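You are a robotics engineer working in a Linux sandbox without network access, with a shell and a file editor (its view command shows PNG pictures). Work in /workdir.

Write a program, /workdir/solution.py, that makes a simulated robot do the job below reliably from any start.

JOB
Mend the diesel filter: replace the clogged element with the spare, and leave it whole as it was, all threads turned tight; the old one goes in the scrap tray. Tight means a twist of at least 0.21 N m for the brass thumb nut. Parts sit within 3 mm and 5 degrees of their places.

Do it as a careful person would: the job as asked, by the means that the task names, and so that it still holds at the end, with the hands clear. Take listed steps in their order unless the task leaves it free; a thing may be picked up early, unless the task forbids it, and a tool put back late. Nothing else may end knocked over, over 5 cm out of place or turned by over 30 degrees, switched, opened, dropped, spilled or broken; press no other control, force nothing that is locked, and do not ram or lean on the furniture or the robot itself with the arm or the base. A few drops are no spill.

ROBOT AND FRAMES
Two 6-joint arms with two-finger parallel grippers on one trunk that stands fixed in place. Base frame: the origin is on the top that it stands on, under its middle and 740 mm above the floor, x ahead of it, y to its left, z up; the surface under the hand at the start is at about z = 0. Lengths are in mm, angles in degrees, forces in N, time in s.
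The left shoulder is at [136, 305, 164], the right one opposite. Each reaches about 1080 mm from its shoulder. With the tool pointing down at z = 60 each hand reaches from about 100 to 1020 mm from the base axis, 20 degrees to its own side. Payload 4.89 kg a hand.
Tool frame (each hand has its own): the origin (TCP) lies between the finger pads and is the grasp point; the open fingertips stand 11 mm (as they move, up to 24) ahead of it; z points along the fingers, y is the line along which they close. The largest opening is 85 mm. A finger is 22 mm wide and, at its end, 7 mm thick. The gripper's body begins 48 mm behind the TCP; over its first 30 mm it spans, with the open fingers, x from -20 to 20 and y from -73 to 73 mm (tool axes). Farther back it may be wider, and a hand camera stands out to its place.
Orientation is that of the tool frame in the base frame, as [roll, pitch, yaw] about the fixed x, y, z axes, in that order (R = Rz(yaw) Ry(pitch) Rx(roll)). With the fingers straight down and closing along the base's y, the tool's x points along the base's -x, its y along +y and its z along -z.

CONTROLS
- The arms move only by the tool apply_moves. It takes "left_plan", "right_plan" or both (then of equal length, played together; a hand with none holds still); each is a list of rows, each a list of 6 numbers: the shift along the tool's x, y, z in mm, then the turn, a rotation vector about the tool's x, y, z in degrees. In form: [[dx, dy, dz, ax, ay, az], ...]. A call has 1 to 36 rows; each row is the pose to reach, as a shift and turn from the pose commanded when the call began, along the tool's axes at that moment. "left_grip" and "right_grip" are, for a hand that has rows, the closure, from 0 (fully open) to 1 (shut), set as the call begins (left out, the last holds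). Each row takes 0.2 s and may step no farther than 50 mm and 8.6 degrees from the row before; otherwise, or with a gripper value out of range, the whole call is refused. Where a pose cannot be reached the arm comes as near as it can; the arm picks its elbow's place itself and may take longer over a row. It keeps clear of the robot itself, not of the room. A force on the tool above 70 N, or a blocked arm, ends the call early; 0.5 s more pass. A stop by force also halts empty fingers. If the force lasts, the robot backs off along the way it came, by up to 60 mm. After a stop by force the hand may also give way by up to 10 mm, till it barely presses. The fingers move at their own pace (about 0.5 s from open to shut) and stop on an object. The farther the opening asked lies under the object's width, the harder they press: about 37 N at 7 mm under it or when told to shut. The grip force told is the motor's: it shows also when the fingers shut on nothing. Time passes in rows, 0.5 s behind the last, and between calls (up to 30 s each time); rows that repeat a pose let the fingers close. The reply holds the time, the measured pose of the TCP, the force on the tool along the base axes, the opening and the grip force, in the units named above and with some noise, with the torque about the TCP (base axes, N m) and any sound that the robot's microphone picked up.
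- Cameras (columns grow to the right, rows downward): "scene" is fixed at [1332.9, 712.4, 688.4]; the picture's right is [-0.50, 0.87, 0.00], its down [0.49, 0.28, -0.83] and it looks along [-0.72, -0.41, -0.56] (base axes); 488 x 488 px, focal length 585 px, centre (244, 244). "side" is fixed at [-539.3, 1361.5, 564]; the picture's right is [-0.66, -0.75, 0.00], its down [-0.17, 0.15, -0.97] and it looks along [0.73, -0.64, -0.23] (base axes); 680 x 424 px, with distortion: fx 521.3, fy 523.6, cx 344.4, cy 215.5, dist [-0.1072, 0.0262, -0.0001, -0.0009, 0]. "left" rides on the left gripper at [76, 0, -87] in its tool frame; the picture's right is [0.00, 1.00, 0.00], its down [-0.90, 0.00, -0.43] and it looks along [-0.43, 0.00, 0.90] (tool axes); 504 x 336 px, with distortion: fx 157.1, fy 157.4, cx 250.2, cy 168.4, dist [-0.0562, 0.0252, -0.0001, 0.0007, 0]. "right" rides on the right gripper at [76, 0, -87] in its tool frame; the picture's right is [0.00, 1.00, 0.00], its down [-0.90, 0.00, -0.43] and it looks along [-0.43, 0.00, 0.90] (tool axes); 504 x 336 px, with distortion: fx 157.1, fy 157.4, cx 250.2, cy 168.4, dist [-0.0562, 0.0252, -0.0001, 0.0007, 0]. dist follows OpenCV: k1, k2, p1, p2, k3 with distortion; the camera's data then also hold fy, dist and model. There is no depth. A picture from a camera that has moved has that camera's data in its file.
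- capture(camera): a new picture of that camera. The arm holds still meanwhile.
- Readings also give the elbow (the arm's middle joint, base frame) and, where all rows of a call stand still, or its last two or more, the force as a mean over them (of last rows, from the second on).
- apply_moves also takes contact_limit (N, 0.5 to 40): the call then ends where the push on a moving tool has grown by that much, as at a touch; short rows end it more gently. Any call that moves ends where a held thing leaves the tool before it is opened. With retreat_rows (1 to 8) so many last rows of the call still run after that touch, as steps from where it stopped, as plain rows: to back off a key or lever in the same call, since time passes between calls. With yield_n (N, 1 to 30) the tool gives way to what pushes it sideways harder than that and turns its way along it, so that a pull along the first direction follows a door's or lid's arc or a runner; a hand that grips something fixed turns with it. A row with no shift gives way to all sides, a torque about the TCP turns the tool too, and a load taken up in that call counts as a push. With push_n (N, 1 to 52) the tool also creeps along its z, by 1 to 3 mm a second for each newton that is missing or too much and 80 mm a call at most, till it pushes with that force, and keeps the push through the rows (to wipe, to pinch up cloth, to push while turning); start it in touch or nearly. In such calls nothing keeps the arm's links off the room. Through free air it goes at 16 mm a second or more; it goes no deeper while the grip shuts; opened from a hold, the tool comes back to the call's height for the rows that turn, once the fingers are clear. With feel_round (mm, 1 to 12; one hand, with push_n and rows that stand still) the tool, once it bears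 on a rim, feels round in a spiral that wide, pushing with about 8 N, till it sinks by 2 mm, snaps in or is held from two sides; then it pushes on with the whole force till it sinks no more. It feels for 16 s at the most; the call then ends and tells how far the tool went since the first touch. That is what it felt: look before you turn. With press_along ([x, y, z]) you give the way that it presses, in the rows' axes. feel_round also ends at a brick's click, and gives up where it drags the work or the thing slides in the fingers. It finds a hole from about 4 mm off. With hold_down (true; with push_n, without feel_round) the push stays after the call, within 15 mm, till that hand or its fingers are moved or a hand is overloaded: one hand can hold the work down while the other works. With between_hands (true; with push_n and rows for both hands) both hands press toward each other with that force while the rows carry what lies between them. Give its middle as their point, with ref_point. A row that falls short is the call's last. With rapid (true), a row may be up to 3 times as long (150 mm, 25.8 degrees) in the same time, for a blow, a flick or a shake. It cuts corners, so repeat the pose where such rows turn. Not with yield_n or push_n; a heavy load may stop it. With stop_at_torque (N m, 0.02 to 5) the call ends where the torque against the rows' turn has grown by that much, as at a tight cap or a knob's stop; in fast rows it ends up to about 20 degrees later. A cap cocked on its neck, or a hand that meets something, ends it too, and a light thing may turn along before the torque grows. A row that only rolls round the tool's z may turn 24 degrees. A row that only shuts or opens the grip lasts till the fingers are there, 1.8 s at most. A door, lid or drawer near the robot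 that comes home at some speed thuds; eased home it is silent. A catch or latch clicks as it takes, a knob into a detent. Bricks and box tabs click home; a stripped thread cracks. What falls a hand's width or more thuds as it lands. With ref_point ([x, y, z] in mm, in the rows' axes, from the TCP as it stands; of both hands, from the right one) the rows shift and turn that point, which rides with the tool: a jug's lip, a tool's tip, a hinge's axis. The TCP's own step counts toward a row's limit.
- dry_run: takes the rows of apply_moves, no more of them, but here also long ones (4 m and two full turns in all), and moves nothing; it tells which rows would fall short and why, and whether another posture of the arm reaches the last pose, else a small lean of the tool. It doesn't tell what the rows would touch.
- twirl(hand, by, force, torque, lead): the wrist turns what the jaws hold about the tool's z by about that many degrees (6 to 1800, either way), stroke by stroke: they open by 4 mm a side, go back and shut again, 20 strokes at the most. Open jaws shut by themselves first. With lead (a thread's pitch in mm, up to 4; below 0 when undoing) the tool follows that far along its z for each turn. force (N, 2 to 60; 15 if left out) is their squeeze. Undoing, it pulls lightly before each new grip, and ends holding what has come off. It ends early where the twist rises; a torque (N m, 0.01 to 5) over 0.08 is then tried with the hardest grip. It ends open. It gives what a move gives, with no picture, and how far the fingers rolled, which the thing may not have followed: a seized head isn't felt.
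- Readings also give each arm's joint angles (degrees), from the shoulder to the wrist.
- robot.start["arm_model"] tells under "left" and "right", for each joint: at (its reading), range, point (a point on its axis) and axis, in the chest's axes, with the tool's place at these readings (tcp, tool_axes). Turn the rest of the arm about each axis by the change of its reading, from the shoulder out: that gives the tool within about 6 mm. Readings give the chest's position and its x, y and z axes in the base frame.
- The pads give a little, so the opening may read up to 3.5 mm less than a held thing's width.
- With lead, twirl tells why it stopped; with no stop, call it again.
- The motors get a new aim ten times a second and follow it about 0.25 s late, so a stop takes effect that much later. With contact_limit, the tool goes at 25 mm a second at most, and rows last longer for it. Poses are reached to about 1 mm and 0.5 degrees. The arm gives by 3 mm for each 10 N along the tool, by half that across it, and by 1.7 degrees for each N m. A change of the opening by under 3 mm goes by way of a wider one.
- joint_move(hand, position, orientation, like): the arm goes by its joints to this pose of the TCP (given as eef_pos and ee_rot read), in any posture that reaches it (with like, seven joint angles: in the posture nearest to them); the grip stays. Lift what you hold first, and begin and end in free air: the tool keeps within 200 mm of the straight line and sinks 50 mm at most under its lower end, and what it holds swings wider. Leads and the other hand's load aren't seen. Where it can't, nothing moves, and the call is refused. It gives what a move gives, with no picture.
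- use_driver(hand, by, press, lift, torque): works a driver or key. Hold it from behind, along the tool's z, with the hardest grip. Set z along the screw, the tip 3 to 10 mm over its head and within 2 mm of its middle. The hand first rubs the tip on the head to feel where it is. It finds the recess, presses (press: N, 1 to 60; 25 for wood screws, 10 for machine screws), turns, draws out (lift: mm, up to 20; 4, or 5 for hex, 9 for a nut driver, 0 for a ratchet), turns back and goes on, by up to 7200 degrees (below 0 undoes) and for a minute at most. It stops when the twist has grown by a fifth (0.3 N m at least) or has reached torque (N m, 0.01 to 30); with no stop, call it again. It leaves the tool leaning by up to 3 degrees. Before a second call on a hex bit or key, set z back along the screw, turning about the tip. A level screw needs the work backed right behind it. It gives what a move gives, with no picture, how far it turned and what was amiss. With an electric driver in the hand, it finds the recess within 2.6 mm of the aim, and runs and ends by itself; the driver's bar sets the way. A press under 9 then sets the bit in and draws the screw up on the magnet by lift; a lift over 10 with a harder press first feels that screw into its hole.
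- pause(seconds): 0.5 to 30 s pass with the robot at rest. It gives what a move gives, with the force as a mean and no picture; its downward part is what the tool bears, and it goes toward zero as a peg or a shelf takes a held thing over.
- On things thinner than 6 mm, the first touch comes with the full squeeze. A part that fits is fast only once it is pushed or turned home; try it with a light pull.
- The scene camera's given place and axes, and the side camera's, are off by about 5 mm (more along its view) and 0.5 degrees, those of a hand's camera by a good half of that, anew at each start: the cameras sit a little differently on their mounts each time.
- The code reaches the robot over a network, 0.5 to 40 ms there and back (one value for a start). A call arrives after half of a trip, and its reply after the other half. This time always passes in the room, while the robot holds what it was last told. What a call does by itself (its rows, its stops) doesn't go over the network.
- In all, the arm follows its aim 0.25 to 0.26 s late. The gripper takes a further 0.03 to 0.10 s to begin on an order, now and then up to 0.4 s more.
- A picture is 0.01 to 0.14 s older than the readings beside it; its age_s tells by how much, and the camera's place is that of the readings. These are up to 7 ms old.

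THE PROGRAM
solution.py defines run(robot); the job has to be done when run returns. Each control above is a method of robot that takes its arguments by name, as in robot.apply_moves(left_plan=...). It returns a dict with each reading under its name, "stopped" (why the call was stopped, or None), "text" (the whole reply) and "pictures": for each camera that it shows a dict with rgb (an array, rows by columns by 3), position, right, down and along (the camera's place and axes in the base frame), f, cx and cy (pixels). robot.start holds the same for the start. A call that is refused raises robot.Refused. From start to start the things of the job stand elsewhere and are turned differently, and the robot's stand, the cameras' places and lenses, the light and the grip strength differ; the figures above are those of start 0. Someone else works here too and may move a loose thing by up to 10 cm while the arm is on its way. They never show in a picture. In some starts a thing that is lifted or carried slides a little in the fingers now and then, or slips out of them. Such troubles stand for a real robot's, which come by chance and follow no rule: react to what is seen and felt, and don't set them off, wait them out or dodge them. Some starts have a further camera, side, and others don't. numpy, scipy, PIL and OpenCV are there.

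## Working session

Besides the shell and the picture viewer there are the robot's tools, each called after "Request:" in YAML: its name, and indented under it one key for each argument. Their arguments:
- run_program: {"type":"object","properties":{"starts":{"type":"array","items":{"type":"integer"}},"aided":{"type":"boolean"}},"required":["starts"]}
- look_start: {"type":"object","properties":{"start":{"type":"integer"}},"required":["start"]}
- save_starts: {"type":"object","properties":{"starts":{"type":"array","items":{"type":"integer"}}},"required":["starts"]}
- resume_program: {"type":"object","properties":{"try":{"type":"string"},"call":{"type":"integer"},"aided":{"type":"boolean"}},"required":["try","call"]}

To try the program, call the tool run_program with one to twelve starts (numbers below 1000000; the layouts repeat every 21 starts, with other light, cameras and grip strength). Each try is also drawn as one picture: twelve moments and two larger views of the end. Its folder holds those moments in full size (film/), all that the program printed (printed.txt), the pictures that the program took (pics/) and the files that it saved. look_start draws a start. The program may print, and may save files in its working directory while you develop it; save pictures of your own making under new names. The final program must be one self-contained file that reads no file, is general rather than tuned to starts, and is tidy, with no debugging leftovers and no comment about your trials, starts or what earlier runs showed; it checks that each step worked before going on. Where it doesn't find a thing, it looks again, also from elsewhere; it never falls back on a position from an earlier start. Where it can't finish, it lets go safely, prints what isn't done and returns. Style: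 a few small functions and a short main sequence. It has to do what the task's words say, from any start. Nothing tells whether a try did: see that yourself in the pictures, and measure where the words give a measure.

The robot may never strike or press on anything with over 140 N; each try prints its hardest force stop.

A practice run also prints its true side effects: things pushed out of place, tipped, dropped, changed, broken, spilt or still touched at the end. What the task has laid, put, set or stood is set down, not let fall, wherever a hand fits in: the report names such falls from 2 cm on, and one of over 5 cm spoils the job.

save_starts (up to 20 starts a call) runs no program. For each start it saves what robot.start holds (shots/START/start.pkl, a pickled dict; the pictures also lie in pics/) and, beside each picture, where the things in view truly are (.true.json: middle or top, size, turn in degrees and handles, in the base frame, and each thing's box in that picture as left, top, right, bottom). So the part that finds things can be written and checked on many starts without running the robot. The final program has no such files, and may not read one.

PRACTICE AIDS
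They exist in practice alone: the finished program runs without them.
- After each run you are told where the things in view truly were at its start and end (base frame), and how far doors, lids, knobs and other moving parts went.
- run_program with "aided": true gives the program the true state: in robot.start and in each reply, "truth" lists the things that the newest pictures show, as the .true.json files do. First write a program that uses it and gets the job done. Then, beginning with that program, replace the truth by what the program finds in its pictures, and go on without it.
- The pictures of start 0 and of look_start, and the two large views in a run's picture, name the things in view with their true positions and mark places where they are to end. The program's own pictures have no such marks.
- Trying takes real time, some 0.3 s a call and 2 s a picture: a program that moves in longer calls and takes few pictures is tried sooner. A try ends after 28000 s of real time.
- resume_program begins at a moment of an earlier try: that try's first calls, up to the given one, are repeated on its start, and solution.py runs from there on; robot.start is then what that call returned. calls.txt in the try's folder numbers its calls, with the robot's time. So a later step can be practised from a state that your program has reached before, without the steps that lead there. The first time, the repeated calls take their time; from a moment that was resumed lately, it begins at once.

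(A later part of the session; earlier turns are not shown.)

```bash
cd /workdir; ls; ls dev; wc -l dev/main.py; sed -n 1,380p dev/main.py
```

```text
dev
pics
runs
shots
solution.py
start0
bumps.py
charts.pkl
crop.py
data.py
draw.py
drops.py
e1.py
e2.py
e3.py
e4.py
e5.py
e6.py
e7.py
ed.py
f1.py
lg.sh
lib.py
main.py
main_v1.py
main_v3.py
main_v3b.py
main_v4.py
mk.sh
mont.py
moved.py
off.py
vis.py
wrap.py
1072 dev/main.py
"""Mend the diesel filter with the left arm.

The filter is a stack on one stud: element, pressure ring, cover, thumb nut. It is taken apart, the clogged element
goes into the scrap tray, and the stack is built up again on the spare. Lengths are in mm, angles in degrees.
"""
from collections import namedtuple

import cv2
import numpy as np
from scipy import ndimage
from scipy.optimize import least_squares
from scipy.spatial.transform import Rotation

# cap: the thickness of an end cap. face, flank: colours. hold: the TCP over the foot when held. seat: the foot's
# height in the whole filter. mouth: how far over the foot the stud meets the bore; under the nut's foot is a boss.
Part = namedtuple("Part", "name radius height cap face flank hold seat mouth")
NUT = Part("thumb nut", 15.7, 10.4, 0, "yellow", "yellow", 22.4, 120.6, -4.6)
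COVER = Part("cover", 29, 80, 0, "red", "red", 70, 35, 77)
RING = Part("pressure ring", 17.1, 11.7, 0, "blue", "blue", 26, 99, 0)
CLOGGED = Part("clogged element", 22, 64, 0, "dark", "dark", 57, 35, 0)
SPARE = Part("spare element", 22, 64, 4, "grey", "yellow", 57, 35, 0)
ONE_WAY_UP = (NUT, COVER)
BORE, STUD_TOP, THREAD_START, PITCH = 4.8, 129, 128.6, 1.25
TRAY_HALF, TRAY_RIM, TRAY_FLOOR = 63, 30, 4
TIGHT = 0.34  # N m, with a margin over the twist asked for

FINGER, WRIST, REACH = 24, 242, 900  # fingertips ahead of the TCP, wrist behind it, wrist from the shoulder
WRIST_LINK, WRIST_ASIDE = 100, 133  # the wrist from the forearm's end, and from the arm's plane
FOLDED, STRETCHED = 260, 808  # the forearm's end from the shoulder
MAX_LEAN = 55
HIGH, TURNING, LOW = 320, 240, 180  # the TCP with the hand over the whole table, the camera so, the hand over the stud
LOOSE_TOP, LEEWAY = 90, 22  # the tallest loose thing's top; the clearance under a carried part
STROKE, MAX_YAW = 320, 172
YAWS = np.arange(-135, 136, 15)
PLUMB = (0, 0)  # a heading is (yaw, lean about the closing line)
UP = np.array([0.0, 0.0, 1.0])
WOOD = np.array([0.21, -0.35, 5.0])


class Mishap(Exception):
    """A step went wrong and may be tried again."""


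def unit(vectors):
    return vectors / (np.linalg.norm(vectors, axis=-1, keepdims=True) + 1e-9)


def apart(places, other):
    return np.linalg.norm(places[..., :2] - other[:2], axis=-1)


def ramp(value, zero, one):
    return np.clip((value - zero) / (one - zero), 0, 1)


def grid(centre, reach, step):
    ticks = np.arange(-reach, reach + step / 2, step)
    return centre[:2] + np.stack(np.meshgrid(ticks, ticks), -1).reshape(-1, 2)


def at_height(places, z):
    return np.concatenate([places[..., :2], np.zeros_like(places[..., :1]) + np.asarray(z)[..., None]], -1)


def level(degrees):
    """Horizontal unit vectors."""
    angle = np.radians(degrees)
    return np.stack([np.cos(angle), np.sin(angle), 0 * angle], -1)


def tool_axes(heading):
    return Rotation.from_euler("yz", [180 - heading[1], heading[0]], degrees=True).as_matrix()


def extent(part, axis, across):
    """What the fingers span when they close on a part along a direction: its length or its diameter."""
    return part.height - min(part.mouth, 0) if abs(axis @ across) > 0.7 else 2 * part.radius


def is_tall(part):
    return part.height > part.radius


def opening(width):
    return min(width + 22, 85)


# Seeing

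def tints(rgb):
    """Log red/green, log blue/green and log green."""
    red, green, blue = np.moveaxis(np.log(rgb + 8.0), -1, 0)
    return np.stack([red - green, blue - green, green], -1)


class View:
    """A picture with its camera, and its pixels sorted by their colour against that of the table's wood."""

    def __init__(self, picture, wood=WOOD, mount=np.zeros(6)):
        self.picture = picture
        self.rgb = cv2.GaussianBlur(np.asarray(picture["rgb"], np.float32), (0, 0), 0.6)
        red, blue, light = np.moveaxis(tints(self.rgb) - wood, -1, 0)
        glare = ramp(self.rgb[..., 1], 225, 245)
        self.colours = dict(
            wood=ramp(np.hypot(red / 0.09, blue / 0.13), 1.3, 0.7) * ramp(light, -1.0, -0.7),
            red=ramp(red, 0.25, 0.45),
            blue=ramp(red, -0.2, -0.35) * ramp(blue, 0.35, 0.5),
            yellow=np.maximum(ramp(blue, -0.15, -0.35) * ramp(red, 0.6, 0.4), glare),
            grey=np.maximum(ramp(np.hypot(red + 0.15, blue - 0.25), 0.28, 0.16) * ramp(light, -1.3, -1.0), glare),
            dark=ramp(light, -0.4, -0.8) * ramp(np.hypot(red, blue - 0.1), 0.35, 0.25))
        self.remount(mount)

    def remount(self, mount):
        """Correct the camera's given pose by a shift and a turn in its own axes."""
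        axes = np.array([self.picture[key] for key in ("right", "down", "along")], float).T
        self.eye = np.array(self.picture["position"], float) + axes @ mount[:3]
        self.axes = axes @ Rotation.from_rotvec(mount[3:], degrees=True).as_matrix()

    def project(self, points):
        lens = self.picture
        x, y, z = np.moveaxis((points - self.eye) @ self.axes, -1, 0)
        x, y = np.clip(np.stack([x, y]) / np.maximum(z, 1e-3), -3, 3)
        k1, k2, p1, p2, k3 = lens.get("dist", [0] * 5)
        square = x * x + y * y
        gain = 1 + square * (k1 + square * (k2 + square * k3))
        column = lens["f"] * (x * gain + 2 * p1 * x * y + p2 * (square + 2 * x * x)) + lens["cx"]
        row = lens.get("fy", lens["f"]) * (y * gain + 2 * p2 * x * y + p1 * (square + 2 * y * y)) + lens["cy"]
        return np.stack([column, row], -1) - 0.5

    def shows(self, colour, points):
        """How much each point looks like the colour; 0 outside the picture."""
        column, row = np.moveaxis(np.round(self.project(points)).astype(int), -1, 0)
        inside = row.clip(0, self.rgb.shape[0] - 1), column.clip(0, self.rgb.shape[1] - 1)
        return self.colours[colour][inside] * (inside[0] == row) * (inside[1] == column)

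    def sample(self, pixels):
        return cv2.remap(self.rgb, pixels.astype(np.float32), None, cv2.INTER_LINEAR, borderMode=cv2.BORDER_REPLICATE)

    def contrast(self, pixels, normals):
        return np.linalg.norm(self.sample(pixels + normals) - self.sample(pixels - normals), axis=-1)

    def trace(self, points, pieces):
        """Pixel, normal and length in the picture of short pieces of a line."""
        pixels = self.project(points)
        runs = 10 * (self.project(points + pieces / 10) - pixels)
        return pixels, unit(runs)[..., ::-1] * [1, -1], np.linalg.norm(runs, axis=-1)

    def edge_match(self, points, pieces):
        """The share of each line that runs along edges in the picture."""
        pixels, normals, lengths = self.trace(points, pieces)
        step = np.maximum(self.contrast(pixels, normals) - self.contrast(pixels, normals[..., ::-1] * [1, -1]), 0)
        return np.average(step / (step + 15), 1, lengths + 1e-6)


class Cylinders:
    """A part at many poses, as one view sees it."""

    def __init__(self, view, part, middles, axes):
        self.view, self.part, self.middles = view, part, middles[:, None]
        to_eye = view.eye - middles
        over = np.sum(to_eye * axes, -1, keepdims=True)
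        aside = to_eye - over * axes
        distance = np.linalg.norm(aside, axis=-1, keepdims=True) + 1e-9
        self.axes = (axes * np.where(over < 0, -1, 1))[:, None]
        self.near = (aside / distance)[:, None]
        self.side = np.cross(self.axes, self.near)
        self.half = np.arccos(np.minimum(part.radius / distance, 1))  # of the flank that is in sight
        self.face_area = np.pi * part.radius * np.maximum(np.abs(over) - part.height / 2, 0)[:, 0]
        self.flank_area = 2 * part.height * np.maximum(distance - part.radius, 0)[:, 0] + 1e-9

    def points(self, radius, angle, height):
        angle, radius, height = (np.asarray(value)[..., None] for value in (angle, radius, height))
        return self.middles + radius * (np.cos(angle) * self.near + np.sin(angle) * self.side) + height * self.axes

    def outline(self, n):
        """Points and pieces along the face's far rim, the bore, both rims of the flank and its two sides."""
        part, half, top, m = self.part, self.half, self.part.height / 2, n // 4
        sweep, counts = np.linspace(-1, 1, 2 * n + 1)[1::2], [n, n // 2, 2 * n + 2 * m]
        angle = np.hstack([np.pi + (np.pi - half) * sweep, 0 * half + np.pi * sweep[::2], half * sweep, half * sweep,
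                           np.repeat(half, m, 1), np.repeat(-half, m, 1)])
        radius = np.repeat([part.radius, BORE, part.radius], counts)
        height = np.r_[np.repeat([top, top - part.cap, part.cap - top], [n + n // 2, n, n]),
                       np.tile(np.linspace(-0.7, 0.7, m), 2) * top]
        faced = self.face_area[:, None] > 0
        arcs = np.repeat(np.hstack([(np.pi - half) * faced, 2 * np.pi * faced, half]), counts, 1) * 2 / n
        pieces = self.points(radius * arcs, angle + np.pi / 2, 0) - self.middles
        pieces[:, -2 * m:] = self.axes * part.height / m
        return self.points(radius, angle, height), pieces

    def colour_match(self):
        part = self.part
        face = self.points(0.7 * part.radius, np.arange(8) * np.pi / 4, part.height / 2)
        flank = self.points(part.radius, self.half * np.tile([-0.6, 0, 0.6], 3),
                            np.repeat([-0.3, 0, 0.3], 3) * part.height)
        shares = [self.view.shows(part.face, face).mean(1), self.view.shows(part.flank, flank).mean(1)]
        return np.average(shares, 0, np.sqrt([self.face_area, self.flank_area]))


def match(view, part, middles, axes=UP):
    """How well the view agrees with the part at each pose, from 0 to 1."""
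    axes = np.broadcast_to(axes, middles.shape)
    colour = Cylinders(view, part, middles, axes).colour_match()
    likely = np.argsort(-colour)[:8000]
    score = np.zeros(len(middles))
    score[likely] = view.edge_match(*Cylinders(view, part, middles[likely], axes[likely]).outline(12))
    return score * colour


def refine(model, guess, spread):
    """Adjust values till the outlines of model(values), a list of (view, part, middle, axis), lie on edges."""
    def traces(values):
        return [(view, *view.trace(*(a[0] for a in Cylinders(view, part, middle[None], axis[None]).outline(24))))
                for view, part, middle, axis in model(values)]

    values, spread = np.array(guess, float), np.array(spread, float)
    for reach in (3, 3, 2, 2, 1.5, 1.5, 1, 1):
        lines = traces(values)
        pixels, normals, lengths = (np.concatenate([line[k] for line in lines]) for k in (1, 2, 3))
        shifts = np.linspace(-reach - 1, reach + 1, 41)
        steps = np.vstack([view.contrast(at[:, None] + shifts[:, None] * across[:, None], across[:, None])
                           for view, at, across, _ in lines])
        peak = steps.max(1)
        crest = np.maximum(steps - 0.8 * peak[:, None], 1e-9)
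        gaps = crest @ shifts / crest.sum(1)
        weights = np.minimum(lengths, 4) / 3 * peak / (peak + 20) * ramp(np.abs(gaps), reach + 0.5, 0)
        slopes = 100 * np.array([np.sum((np.vstack([line[1] for line in traces(values + nudge)]) - pixels) * normals, 1)
                                 for nudge in np.diag(spread) / 100])
        values += spread * np.linalg.solve(slopes * weights @ slopes.T + np.eye(len(values)),
                                           slopes @ (weights * gaps) + (guess - values) / spread)
    return values


def agreement(views, part, middles, axes):
    return np.sort([match(view, part, middles, axes) for view in views], 0)[-3:].mean(0) if views else 0


def best_pose(views, part, middles, axes, earlier=(), propped=False):
    """The score, middle and axis of the pose that most views agree on and that the earlier views do not show."""
    def scores(middles, axes):
        return agreement(views, part, middles, axes) - agreement(earlier, part, middles, axes)

    def placed(change):
        return middles[best] + change[:3], Rotation.from_rotvec(change[3:], degrees=True).apply(axes[best])

    best = np.argmax(scores(middles, axes) * (0.9 + 0.1 * np.abs(axes[:, 2])))
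    spread = [5, 5, 5, 10, 10, 10] if propped else [5, 5, 1e-3, 1e-3, 1e-3, 10]
    middle, axis = placed(refine(lambda change: [(view, part, *placed(change)) for view in views], np.zeros(6), spread))
    return scores(middle[None], axis)[0], middle, axis


def propped_pose(views, part, near, earlier):
    """The score, middle and axis of a part that leans on something or lies on top of it."""
    step = part.radius / 5
    middles = np.vstack([at_height(grid(near, 3 * step, step), near[2] + step * rise) for rise in range(-2, 8)])
    axes = np.vstack([tool_axes((yaw, lean))[:, 2] for lean in range(90, 181, 15) for yaw in range(0, 360, 15)])
    return best_pose(views, part, np.repeat(middles, len(axes), 0), np.tile(axes, (len(middles), 1)), earlier, True)


def seated(part, places):
    return at_height(places, part.seat + part.height / 2)


def filter_match(view, places):
    return sum(match(view, part, seated(part, places)) for part in (COVER, NUT)) / 2


def filter_places(views, centre, reach):
    """Places where the views agree on a closed filter, with their scores, the likeliest first."""
    places, size = grid(centre, reach, 4), reach // 2 + 1
    scores = np.mean([ndimage.maximum_filter(filter_match(view, places).reshape(size, size), 5) for view in views], 0)
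    scores = scores.ravel()
    for _ in range(5):
        best = np.argmax(scores)
        yield places[best], scores[best]
        scores[apart(places, places[best]) < 80] = -1


def calibrate(views, near):
    """The stud's place and the hand camera's mounting error, from views all round the closed filter."""
    def model(values):
        for view in views:
            view.remount(values[2:])
        return [(view, part, seated(part, values[:2]), UP) for view in views for part in (NUT, COVER)]

    def misses(values):
        model(values)
        pixels = [view.project(seated(NUT, values[:2])) for view in views]
        return np.r_[2 * np.ravel(np.subtract(pixels, seen)), (values - guess) / spread]

    places = grid(near, 24, 1)
    seen = [view.project(seated(NUT, places[np.argmax(filter_match(view, places))])) for view in views]
    guess, spread = np.r_[near, np.zeros(6)], np.array([50, 50, 2.5, 2.5, 2.5, 0.3, 0.3, 0.3])
    values = refine(model, least_squares(misses, guess, loss="soft_l1").x, spread)
    return values[:2], values[2:]


def wood_tint(views, stud):
    """The table's colour, taken round the filter."""
    points = at_height(stud, 0) + np.vstack([radius * level(np.arange(0, 360, 6)) for radius in (70, 85, 100)])
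    return np.median(np.vstack([tints(view.sample(view.project(points[None]))[0]) for view in views]), 0)


def tray_match(view, poses):
    """How well the view agrees with the square tray at each (x, y, turn)."""
    outward = level(poses[:, 2:] + np.repeat([0, 90, 180, 270], 5))
    along = np.cross(UP, outward)
    rim = TRAY_HALF * (outward + np.tile(np.linspace(-0.7, 0.7, 5), 4)[:, None] * along)
    middles = at_height(poses, TRAY_RIM)[:, None]
    inside, outside = (view.shows("wood", middles + scale * rim).mean(1) for scale in (0.8, 1.3))
    colour = (1 - inside) * np.minimum(outside + 0.3, 1)
    likely = np.argsort(-colour)[:8000]
    score = np.zeros(len(poses))
    score[likely] = view.edge_match((middles + rim)[likely], along[likely])
    return score * colour


def find_tray(view, around, reach):
    best = np.r_[around[:2], 45]
    for reach, step, turns in ((reach, 6, np.arange(-45, 45, 7.5)), (8, 1.5, np.arange(-8, 9, 2))):
        poses = np.vstack([at_height(grid(best, reach, step), best[2] + turn) for turn in turns])
        scores = tray_match(view, poses)
        best = poses[np.argmax(scores)]
    return scores.max(), best


def slid(hold, changes):
    """A held part's middle and axis in the tool's frame, after a shift and a turn about the closing line."""
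    turns = Rotation.from_rotvec(changes[..., 3:] * [0, 1, 0], degrees=True)
    return changes[..., :3] + turns.apply(hold[0]), turns.apply(hold[1])


def find_slide(view, arm, hold):
    """The score of the shift and turn by which the part has most likely slid in the fingers, and these."""
    def placed(changes):
        middles, axes = slid(hold, changes)
        return arm.position + middles @ arm.axes.T, axes @ arm.axes.T

    part = arm.load
    turns = np.arange(-36, 37, 3) if is_tall(part) else 0
    changes = np.stack(np.meshgrid(np.arange(-12, 13), 0, np.arange(-12, 31, 1.5), turns), -1).reshape(-1, 4)
    plausible = np.exp(-np.sum((changes / [25, 1, 100, 70]) ** 2, 1))
    best = changes[np.argmax(match(view, part, *placed(changes)) * plausible)]
    best = refine(lambda change: [(view, part, *placed(change))], best, [4, 1, 4, 5 if is_tall(part) else 0.1])
    return match(view, part, *placed(best[None]))[0], best


# Moving

class Arm:
    """The left arm. aim is the pose commanded, position and axes the pose measured."""

    def __init__(self, robot):
        self.robot, self.load, self.lost, self.width = robot, None, None, 0
        self.shoulder = np.add(robot.start["arm_model"]["left"]["point"][0], robot.start["chest position"])
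        self.read(robot.start)
        self.aim, self.aim_axes, self.heading = self.position, self.axes, self.heading_of(self.axes)

    def read(self, reply):
        self.position = np.array(reply["left_eef_pos"], float)
        self.axes = Rotation.from_euler("xyz", reply["left_ee_rot"], degrees=True).as_matrix()
        self.gap, self.twist = reply["left_finger_gap"], reply["left_ft_torque"][2]
        self.joints = reply["left_joint angles"]

    def heading_of(self, axes):
        yaw = np.degrees(np.arctan2(-axes[0, 1], axes[1, 1]))
        yaw += 360 * round((self.joints[-1] - self.joints[0] - yaw) / 360)
        return yaw, np.degrees(np.arctan2(-axes[2, 0], -axes[2, 2]))

    def rows(self, poses):
        """Poses of (x, y, z, yaw, lean) as rows of a plan."""
        turns = Rotation.from_matrix([self.aim_axes.T @ tool_axes(pose[3:]) for pose in poses])
        return np.c_[(poses[:, :3] - self.aim) @ self.aim_axes, turns.as_rotvec(degrees=True)]

    def play(self, rows, **options):
        """Play rows; True if the touch or twist that the options ask for has ended them."""
        try:
            reply = self.robot.apply_moves(left_plan=rows.tolist(), **options)
        except self.robot.Refused as refusal:
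            raise Mishap(refusal)
        self.read(reply)
```

```bash
cd /workdir; sed -n 380,740p dev/main.py
```

```text
        self.read(reply)
        self.aim = self.aim + self.aim_axes @ rows[-1, :3]
        self.aim_axes = self.aim_axes @ Rotation.from_rotvec(rows[-1, 3:], degrees=True).as_matrix()
        stopped, fell_short = reply["stopped"] or "", np.linalg.norm(self.aim - self.position) > 8
        if stopped or fell_short or {"yield_n", "push_n"} & set(options):
            self.aim, self.aim_axes = self.position, self.axes
        if self.load and (self.gap < self.width - 8 or "left the tool" in stopped):
            self.load, self.lost = None, self.load
            raise Mishap("it slipped out of the fingers")
        if (stopped or fell_short) and not options:
            self.heading = self.heading_of(self.axes)
            raise Mishap(stopped or "the arm fell short")
        return bool(stopped)

    def move(self, position, heading=None, step=None, **options):
        """Go straight to a pose in rows of step mm; True if a touch has ended the move."""
        self.heading = self.heading if heading is None else heading
        start, end = np.r_[self.aim, self.heading_of(self.aim_axes)], np.r_[position, self.heading]
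        shift, turn = (np.linalg.norm(change) for change in np.split(end - start, [3]))
        poses = np.linspace(start, end, int(max(shift / (step or (35 if self.load else 45)), turn / 8)) + 2)[1:]
        return any(self.play(self.rows(call), **options) for call in np.array_split(poses, len(poses) // 30 + 1))

    def touch_down(self, height, step=4, limit=3, **options):
        """Lower the TCP towards a height; True if a touch has ended that."""
        return self.move(at_height(self.aim, height), step=step, contact_limit=limit, **options)

    def rise(self, height):
        if self.aim[2] < height - 3:
            self.move(at_height(self.aim, height))

    def nearest(self, position):
        """The position, moved along the line from the shoulder till the plumb hand reaches it."""
        farthest = np.sqrt(REACH ** 2 - (position[2] + WRIST - self.shoulder[2]) ** 2)
        distance = apart(position, self.shoulder)
        share = np.clip(distance, FOLDED, farthest) / distance
        return at_height(self.shoulder + share * (position - self.shoulder), position[2])

    def travel(self, position, heading):
        """Go up and across; a hand that leans much hangs plumb on the way."""
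        self.rise(min(position[2], TURNING))
        if abs(self.heading[1]) > 10:
            self.move(self.nearest(self.aim), (self.heading[0], 0))
        if abs(heading[1]) > 10:
            self.move(self.nearest(position), (heading[0], 0))
        self.move(position, heading)

    def forearm_end(self, position, axes):
        wrist = position - WRIST * axes[:, 2]
        x, y, _ = wrist - self.shoulder
        bearing = np.degrees(np.arctan2(y, x) + np.arcsin(min(WRIST_ASIDE / np.hypot(x, y), 1)))
        return wrist + WRIST_LINK * unit(np.cross(axes[:, 2], level(bearing - 90)))

    def strain(self, position, axes):
        """By how much the arm is folded or stretched too far at a pose."""
        span = np.linalg.norm(self.forearm_end(position, axes) - self.shoulder)
        return max(FOLDED - span, span - STRETCHED, 0)

    def reaches(self, position, heading):
        """True if the hand can come down to a pose from above."""
        high = at_height(position, TURNING)
        plumb = [[*self.nearest(high), yaw, 0] for yaw in ((self.heading[0] + heading[0]) / 2, heading[0])]
        poses = np.array(plumb + [[*high, *heading], [*position, *heading]])
        return "fall short" not in self.robot.dry_run(left_plan=self.rows(poses).tolist())["text"]

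    def settle(self, goal, point=np.zeros(3), within=0.7):
        """Trim the pose till a point that rides with the tool is at the goal."""
        for _ in range(3):
            miss = goal - self.position - self.axes @ point
            if np.linalg.norm(miss * [1, 1, 0.5]) < within:
                break
            self.move(self.aim + (miss if np.linalg.norm(miss) > 3 else 0.7 * miss))

    def roll(self, angle, feed=0, press=0, step=22, **options):
        """Turn about the fingers' axis, clockwise from above, while advancing by press and then by feed."""
        shares = np.linspace(0, 1, int(abs(angle) / step) + 2)[1:]
        rows = np.array([[0, 0, press + feed * share, 0, 0, angle * share] for share in shares])
        stopped = self.play(rows, **options)
        self.heading = self.heading_of(self.aim_axes)[0], self.heading[1]
        return stopped

    def wind(self, wrist):
        self.roll(self.joints[-1] - wrist)

    def set_gap(self, gap):
        self.load = None
        if abs(gap - self.gap) > 2:
            self.play(np.zeros((1, 6)), left_grip=1 - gap / 85)

    def clasp(self, part, width):
        self.set_gap(max(width - 13, 0))
        if abs(self.gap - width) > 5:
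            raise Mishap("the fingers have missed it")
        self.load, self.width = part, width

    def picture(self):
        return self.robot.capture(camera="left")["pictures"]["left"]


def hand_hull(arm, width, tcp, axes):
    """Points on the underside of the wrist and of the hand, opened round a width."""
    finger = opening(width) / 2
    tips = [[x, side * y, 22] for x in (-11, 0, 11) for y in (width / 2 + 4, finger + 8) for side in (-1, 1)]
    balls = np.array([[0, finger + 10, -15, 13], [0, -finger - 10, -15, 13], [0, 60, -50, 18], [0, -60, -50, 18],
                      [55, 0, -110, 20], [82, 0, -105, 20], [0, 0, -100, 42], [0, 0, -135, 42], [0, 0, -170, 42],
                      [0, 0, -WRIST, 70]])
    centres = [*(tcp + balls[:, :3] @ axes.T), arm.forearm_end(tcp, axes)]
    skin = unit(np.vstack([-UP, level(np.arange(0, 360, 45)) - 1.4 * UP, level(np.arange(0, 360, 22.5)) - 0.4 * UP]))
    return np.vstack([tcp + tips @ axes.T] + [at + size * skin for at, size in zip(centres, [*balls[:, 3], 70])])


def resting_height(part, axis):
    """The height of a part's middle over what it rests on."""
    boss = max(-part.mouth, 0) * (axis[2] > 0.5)
    return part.radius * np.linalg.norm(axis[:2]) + part.height / 2 * abs(axis[2]) + boss


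def tcp_on(part, middle, axis, axes):
    """Where the TCP goes to hold a part by its nearer end or by both, with the fingertips clear of what it rests on."""
    pad, nearer = 8 if is_tall(part) else 18, axis if axis @ axes[:, 2] < 0 else -axis
    tcp = middle + nearer * (part.hold - pad - part.height / 2) * (abs(axis @ axes[:, 1]) < 0.7) - pad * axes[:, 2]
    tips = tcp[2] + FINGER * axes[2, 2] - 11 * abs(axes[2, 0])
    return tcp + UP * max(middle[2] - resting_height(part, axis) + 1.5 - tips, 0)


def look_height(part):
    """The TCP's height for a good look at a part that may be as high up as the stud."""
    return max(STUD_TOP + 7 + FINGER + part.height, LOW)


# Knowing where things are

class Bench:
    """What is known of the table: the stud, the tray, the bare wood, and the parts that are off the stud."""
    CELL, SPAN = 4, 640

    def __init__(self, robot):
        self.arm, self.wood, self.mount = Arm(robot), WOOD, np.zeros(6)
        self.stud = self.tray = self.room = self.skyline = None
        self.hold = None  # the middle and the axis of the part in the fingers, in the tool's frame
        self.places, self.axes, self.unsure = {}, {}, set()  # unsure: parts that may be the wrong way up
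        self.vantages, self.earlier, self.failed = [], [], []  # earlier: views of the filter while it was whole

    def look(self):
        return View(self.arm.picture(), self.wood, self.mount)

    def look_from(self, place, height, yaw=0):
        """Look down from over a place, or from as near as the arm reaches."""
        self.arm.travel(self.arm.nearest(at_height(place, height)), (yaw, 0))
        return self.look()

    def chart(self, views):
        """Map the room on the bare wood, and the height from which wood is seen past things; off the table, -1."""
        def clear(height, needed=2):
            witnesses = sum(view.shows("wood", at_height(cells, height)) > 0.6 for view in views)
            return ndimage.binary_opening(witnesses.reshape(2 * self.SPAN // self.CELL + 1, -1) >= needed, iterations=2)

        cells = grid(self.stud, self.SPAN, self.CELL)
        patches, _ = ndimage.label(clear(0, 0.4 * len(views)))
        bare = patches == np.argmax(np.bincount(patches[patches > 0], minlength=2))
        skyline = np.min([np.where(clear(height), height, 280) for height in range(0, 200, 20)], 0)
        left_edge, far_edge = np.argwhere(bare).max(0)
        skyline[left_edge:] = skyline[:, far_edge:] = -1
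        self.room, self.skyline = self.CELL * ndimage.distance_transform_edt(bare), ndimage.grey_opening(skyline, 5)

    def cells(self, places):
        index = np.round((places[..., :2] - self.stud + self.SPAN) / self.CELL).astype(int)
        return tuple(np.moveaxis(index.clip(0, 2 * self.SPAN // self.CELL)[..., ::-1], -1, 0))

    def cap(self, places, height):
        """Lower the skyline where what was seen is known to move or to come off."""
        cells = self.cells(places)
        self.skyline[cells] = np.minimum(self.skyline[cells], height)

    def off_tray(self, places):
        """How far the places are outside the tray's rim."""
        sides = level(self.tray[2] + np.array([0, 90]))[:, :2]
        return np.abs((places[..., :2] - self.tray[:2]) @ sides.T).max(-1) - TRAY_HALF

    def floors(self, places, part):
        """The height of what a loose part would rest on: the table, the tray or the filter as far as it is built."""
        built = STUD_TOP if is_tall(part) else part.seat + part.mouth
        return np.where(apart(places, self.stud) < COVER.radius, built, TRAY_FLOOR * (self.off_tray(places) < 0))

    def heights(self, places, part):
        """A cautious guess of how high things other than the part stand at the places."""
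        off_tray, off_stud = self.off_tray(places), apart(places, self.stud)
        heights = np.select([off_stud < 13, off_stud < COVER.radius, off_tray < -8, off_tray < 8],
                            [STUD_TOP + 5, self.floors(places, part), TRAY_FLOOR, TRAY_RIM],
                            self.skyline[self.cells(places)])
        for other, place in self.places.items():
            if other != part:
                heights = np.maximum(heights, (apart(places, place) < other.radius + 8) * (other.height + 10))
        return heights

    def clear_height(self, place, heading):
        """The lowest TCP height at which the hand and the part in it pass over a place."""
        arm, part, axes = self.arm, self.arm.load, tool_axes(heading)
        sag = LEEWAY + part.radius * np.linalg.norm((axes @ self.hold[1])[:2])
        skirt = np.vstack([radius * level(np.arange(0, 360, 30)) for radius in (part.radius / 2, part.radius + 6)])
        hull = np.vstack([hand_hull(arm, arm.width, arm.aim, axes) - arm.aim - 8 * UP] +
                         [axes @ self.held_point(depth) + skirt - sag * UP for depth in (0, part.height)])
        return np.max(self.heights(place[:2] + hull[:, :2], part) - hull[:, 2])

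    def free_spot(self):
        """A roomy place on bare wood for the held part; one that hangs upright and could topple is not taken far."""
        arm, part, places = self.arm, self.arm.load, grid(self.stud, self.SPAN, 3 * self.CELL)
        room = np.minimum(self.room[self.cells(places)], self.off_tray(places))
        for other, place in self.places.items():
            if other != part:
                room = np.minimum(room, apart(places, place) - other.radius - 10)
        fit_for_it = (room > part.radius + 20) & (np.abs(apart(places, arm.shoulder) - 590) < 250)
        if not fit_for_it.any():
            raise Mishap("there is no room for it on the table")
        worth = np.minimum(room, 85) - apart(places, arm.aim) * (0.4 if is_tall(part) and self.hold[1][2] < -0.9 else 0.05)
        return places[fit_for_it][np.argmax(worth[fit_for_it])]

    def intrusion(self, part, middle, axis, axes):
        """How deep each point of the hand's hull would be in other things when it takes a part."""
        hull = hand_hull(self.arm, extent(part, axis, axes[:, 1]), tcp_on(part, middle, axis, axes), axes)
        return self.heights(hull, part) - hull[:, 2]

    def awkwardness(self, part, middle, axis, heading):
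        """How crowded, strained and twisted the arm is when it holds a part with a heading."""
        axes = tool_axes(heading)
        tcp, depths = tcp_on(part, middle, axis, axes), self.intrusion(part, middle, axis, axes).clip(0, 20)
        strain = max(self.arm.strain(position, axes) for position in (tcp, at_height(tcp, TURNING)))
        return 10 * depths.max() + depths.sum() / 2 + 10 * strain + 0.1 * abs(heading[0])

    def best_heading(self, part, options):
        """Of (cost, middle, axis, heading), the cheapest heading that the arm reaches; those that failed cost more."""
        def cost(option):
            return option[0] + sum(99 for failed in self.failed if np.abs(np.subtract(failed, option[3])).max() < 20)

        for _, middle, axis, heading in sorted(options, key=cost)[:25]:
            if self.arm.reaches(tcp_on(part, middle, axis, tool_axes(heading)), heading):
                return heading
        raise Mishap("it is out of reach")

    def search(self, views, part, around, reach, skyline=20):
        """The score, middle and axis of a loose part, standing or lying, where such a part can be."""
        places = grid(around, reach, 2.5)
        off_stud, highest = apart(places, self.stud), self.skyline[self.cells(places)]
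        possible = (highest >= 0) & (highest <= skyline) | (self.off_tray(places) < 0) | (off_stud < 90)
        for other, place in self.places.items():
            if other != part and other.flank == part.flank:
                possible &= apart(places, place) > other.radius + 4
        floors = at_height(places, self.floors(places, part))[possible & (off_stud > (45 if is_tall(part) else 8))]
        if not len(floors):
            return 0, at_height(around, 0), UP
        upright = -UP if self.axes.get(part, UP)[2] < -0.5 else UP
        lying, ways = floors + part.radius * UP, level(np.arange(0, 180, 12))
        lying = lying[np.argsort(-sum(view.shows(part.flank, lying) for view in views))[:3000]]
        middles = np.vstack([floors + resting_height(part, upright) * UP, np.repeat(lying, len(ways), 0)])
        axes = np.vstack([np.tile(upright, (len(floors), 1)), np.tile(ways, (len(lying), 1))])
        return best_pose(views, part, middles, axes, self.earlier * (part is not SPARE))

    def hold_changed(self):
        """Look whether the part has slid or turned in the fingers, and note how it sits now."""
        if abs(self.hold[1][1]) > 0.7:
            return False  # held by its ends, it is hidden by the fingers
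        score, change = find_slide(self.look(), self.arm, self.hold)
        changed = score > 0.2 and np.any(np.abs(change) > [3, 3, 3, 4])
        if changed:
            self.hold = slid(self.hold, change * [1, 0, 1, 1])
        return changed

    def held_point(self, depth):
        """The point of the held part's axis at a depth under its top, in the tool's frame."""
        return self.hold[0] + self.hold[1] * (self.arm.load.height / 2 - depth)


def look_round(arm, place, height):
    """Three pictures from round a place, or from as near as the arm reaches."""
    arm.travel(arm.nearest(at_height(place, height)), (arm.heading[0], 0))
    pictures = []
    for wrist in sorted((-120, 0, 120), key=lambda wrist: abs(wrist - arm.joints[-1])):
        arm.wind(wrist)
        pictures.append(arm.picture())
    return pictures


def find_filter(bench):
    """Find the stud, learn the table's colour and correct the hand camera; the pictures taken."""
    arm = bench.arm
    arm.rise(HIGH)
    views = [View(picture) for picture in arm.robot.start["pictures"].values()]
    views += [View(arm.picture()), View(arm.robot.capture(camera="scene")["pictures"]["scene"])]
    for guess, _ in filter_places(views, arm.shoulder + [450, -100, 0], 520):
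        pictures = look_round(arm, guess, HIGH)
        place, score = next(filter_places([View(picture) for picture in pictures], guess, 120))
        if score > 0.35:
            bench.wood = wood_tint([View(picture) for picture in pictures], place)
            arm.move(at_height(place, HIGH))
            pictures += look_round(arm, place, LOW)
            bench.stud, bench.mount = calibrate([View(picture, bench.wood) for picture in pictures], place)
            arm.wind(0)
            return pictures
    raise Mishap("the closed filter is nowhere to be seen")


def survey(bench):
    """Find the filter, the tray, the spare and the bare table."""
    views = [View(picture, bench.wood, bench.mount) for picture in find_filter(bench)]
    bench.earlier, homeward = views, unit(bench.arm.shoulder[:2] - bench.stud)
    bench.vantages = [bench.stud + distance * homeward for distance in (0, 190, 380)]
    inboard = look_round(bench.arm, bench.stud + 170 * np.array([-homeward[1], homeward[0]]), HIGH)
    overviews = [bench.look_from(vantage, HIGH) for vantage in bench.vantages[1:]]
    bench.chart(views + overviews + [View(picture, bench.wood, bench.mount) for picture in inboard])
    score, bench.tray = max((find_tray(view, view.eye, 330) for view in overviews + views[:1]), key=lambda f: f[0])
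    if score < 0.45:
        raise Mishap("the scrap tray is nowhere to be seen")
    score, place, _ = bench.search(overviews + views[:3], SPARE, bench.vantages[1], 500, skyline=120)
    if score < 0.3:
        raise Mishap("the spare is nowhere to be seen")
    bench.places[SPARE], bench.axes[SPARE] = place, UP
    cells = grid(bench.stud, bench.SPAN, bench.CELL)
    bench.cap(cells[(apart(cells, place) < 2 * SPARE.radius) | (bench.off_tray(cells) < 15)], 0)
    bench.cap(cells[apart(cells, bench.stud) < 70], SPARE.seat)


def spot(bench, part):
    """Look for a loose part where it was last, then from all sides and from farther off; its middle and axis."""
    def views_round(place, height):
        return [View(picture, bench.wood, bench.mount) for picture in look_round(bench.arm, place, height)]

    last, finds = bench.places[part], []
    bench.arm.set_gap(85)
    if part in bench.axes:
        score, middle, axis = bench.search([bench.look_from(last, look_height(part))], part, last, 130)
        if score > 0.42 and abs(axis @ bench.axes[part]) > 0.97:
            return middle, axis
    for place in [last] + bench.vantages:
        score, middle, _ = bench.search(views_round(place, HIGH), part, place, 330)
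        if score > 0.07:
            views = views_round(middle, TURNING)
            resting = bench.search(views, part, middle, 60)
            propped = propped_pose(views, part, resting[1], bench.earlier) if resting[0] < 0.55 else resting
            finds.append(propped if propped[0] > 1.2 * resting[0] else resting)
            if finds[-1][0] > 0.42:
                break
    score, middle, axis = max(finds, key=lambda found: found[0], default=(0, last, UP))
    if score < 0.2:
        raise Mishap("it is nowhere to be seen")
    return middle, axis


def feel_top(arm, place, lowest):
    """The height of the face round a part's bore, felt with the fingertips; None if it is not above lowest."""
    arm.set_gap(26)
    arm.settle(at_height(place, arm.position[2]), within=1)
    touched, top = arm.touch_down(lowest + FINGER, step=5), arm.position[2] - FINGER
    arm.rise(arm.aim[2] + 10)
    return top if touched else None


def feel_on_stud(bench, part):
    """The height of a part's foot on the stud, felt with the fingertips; None if it is not to be seen there."""
    arm = bench.arm
    arm.set_gap(opening(2 * part.radius))
    view = bench.look_from(bench.stud, look_height(part))
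    middles = np.arange(part.seat - 6, STUD_TOP - part.mouth + 6) + part.height / 2
```

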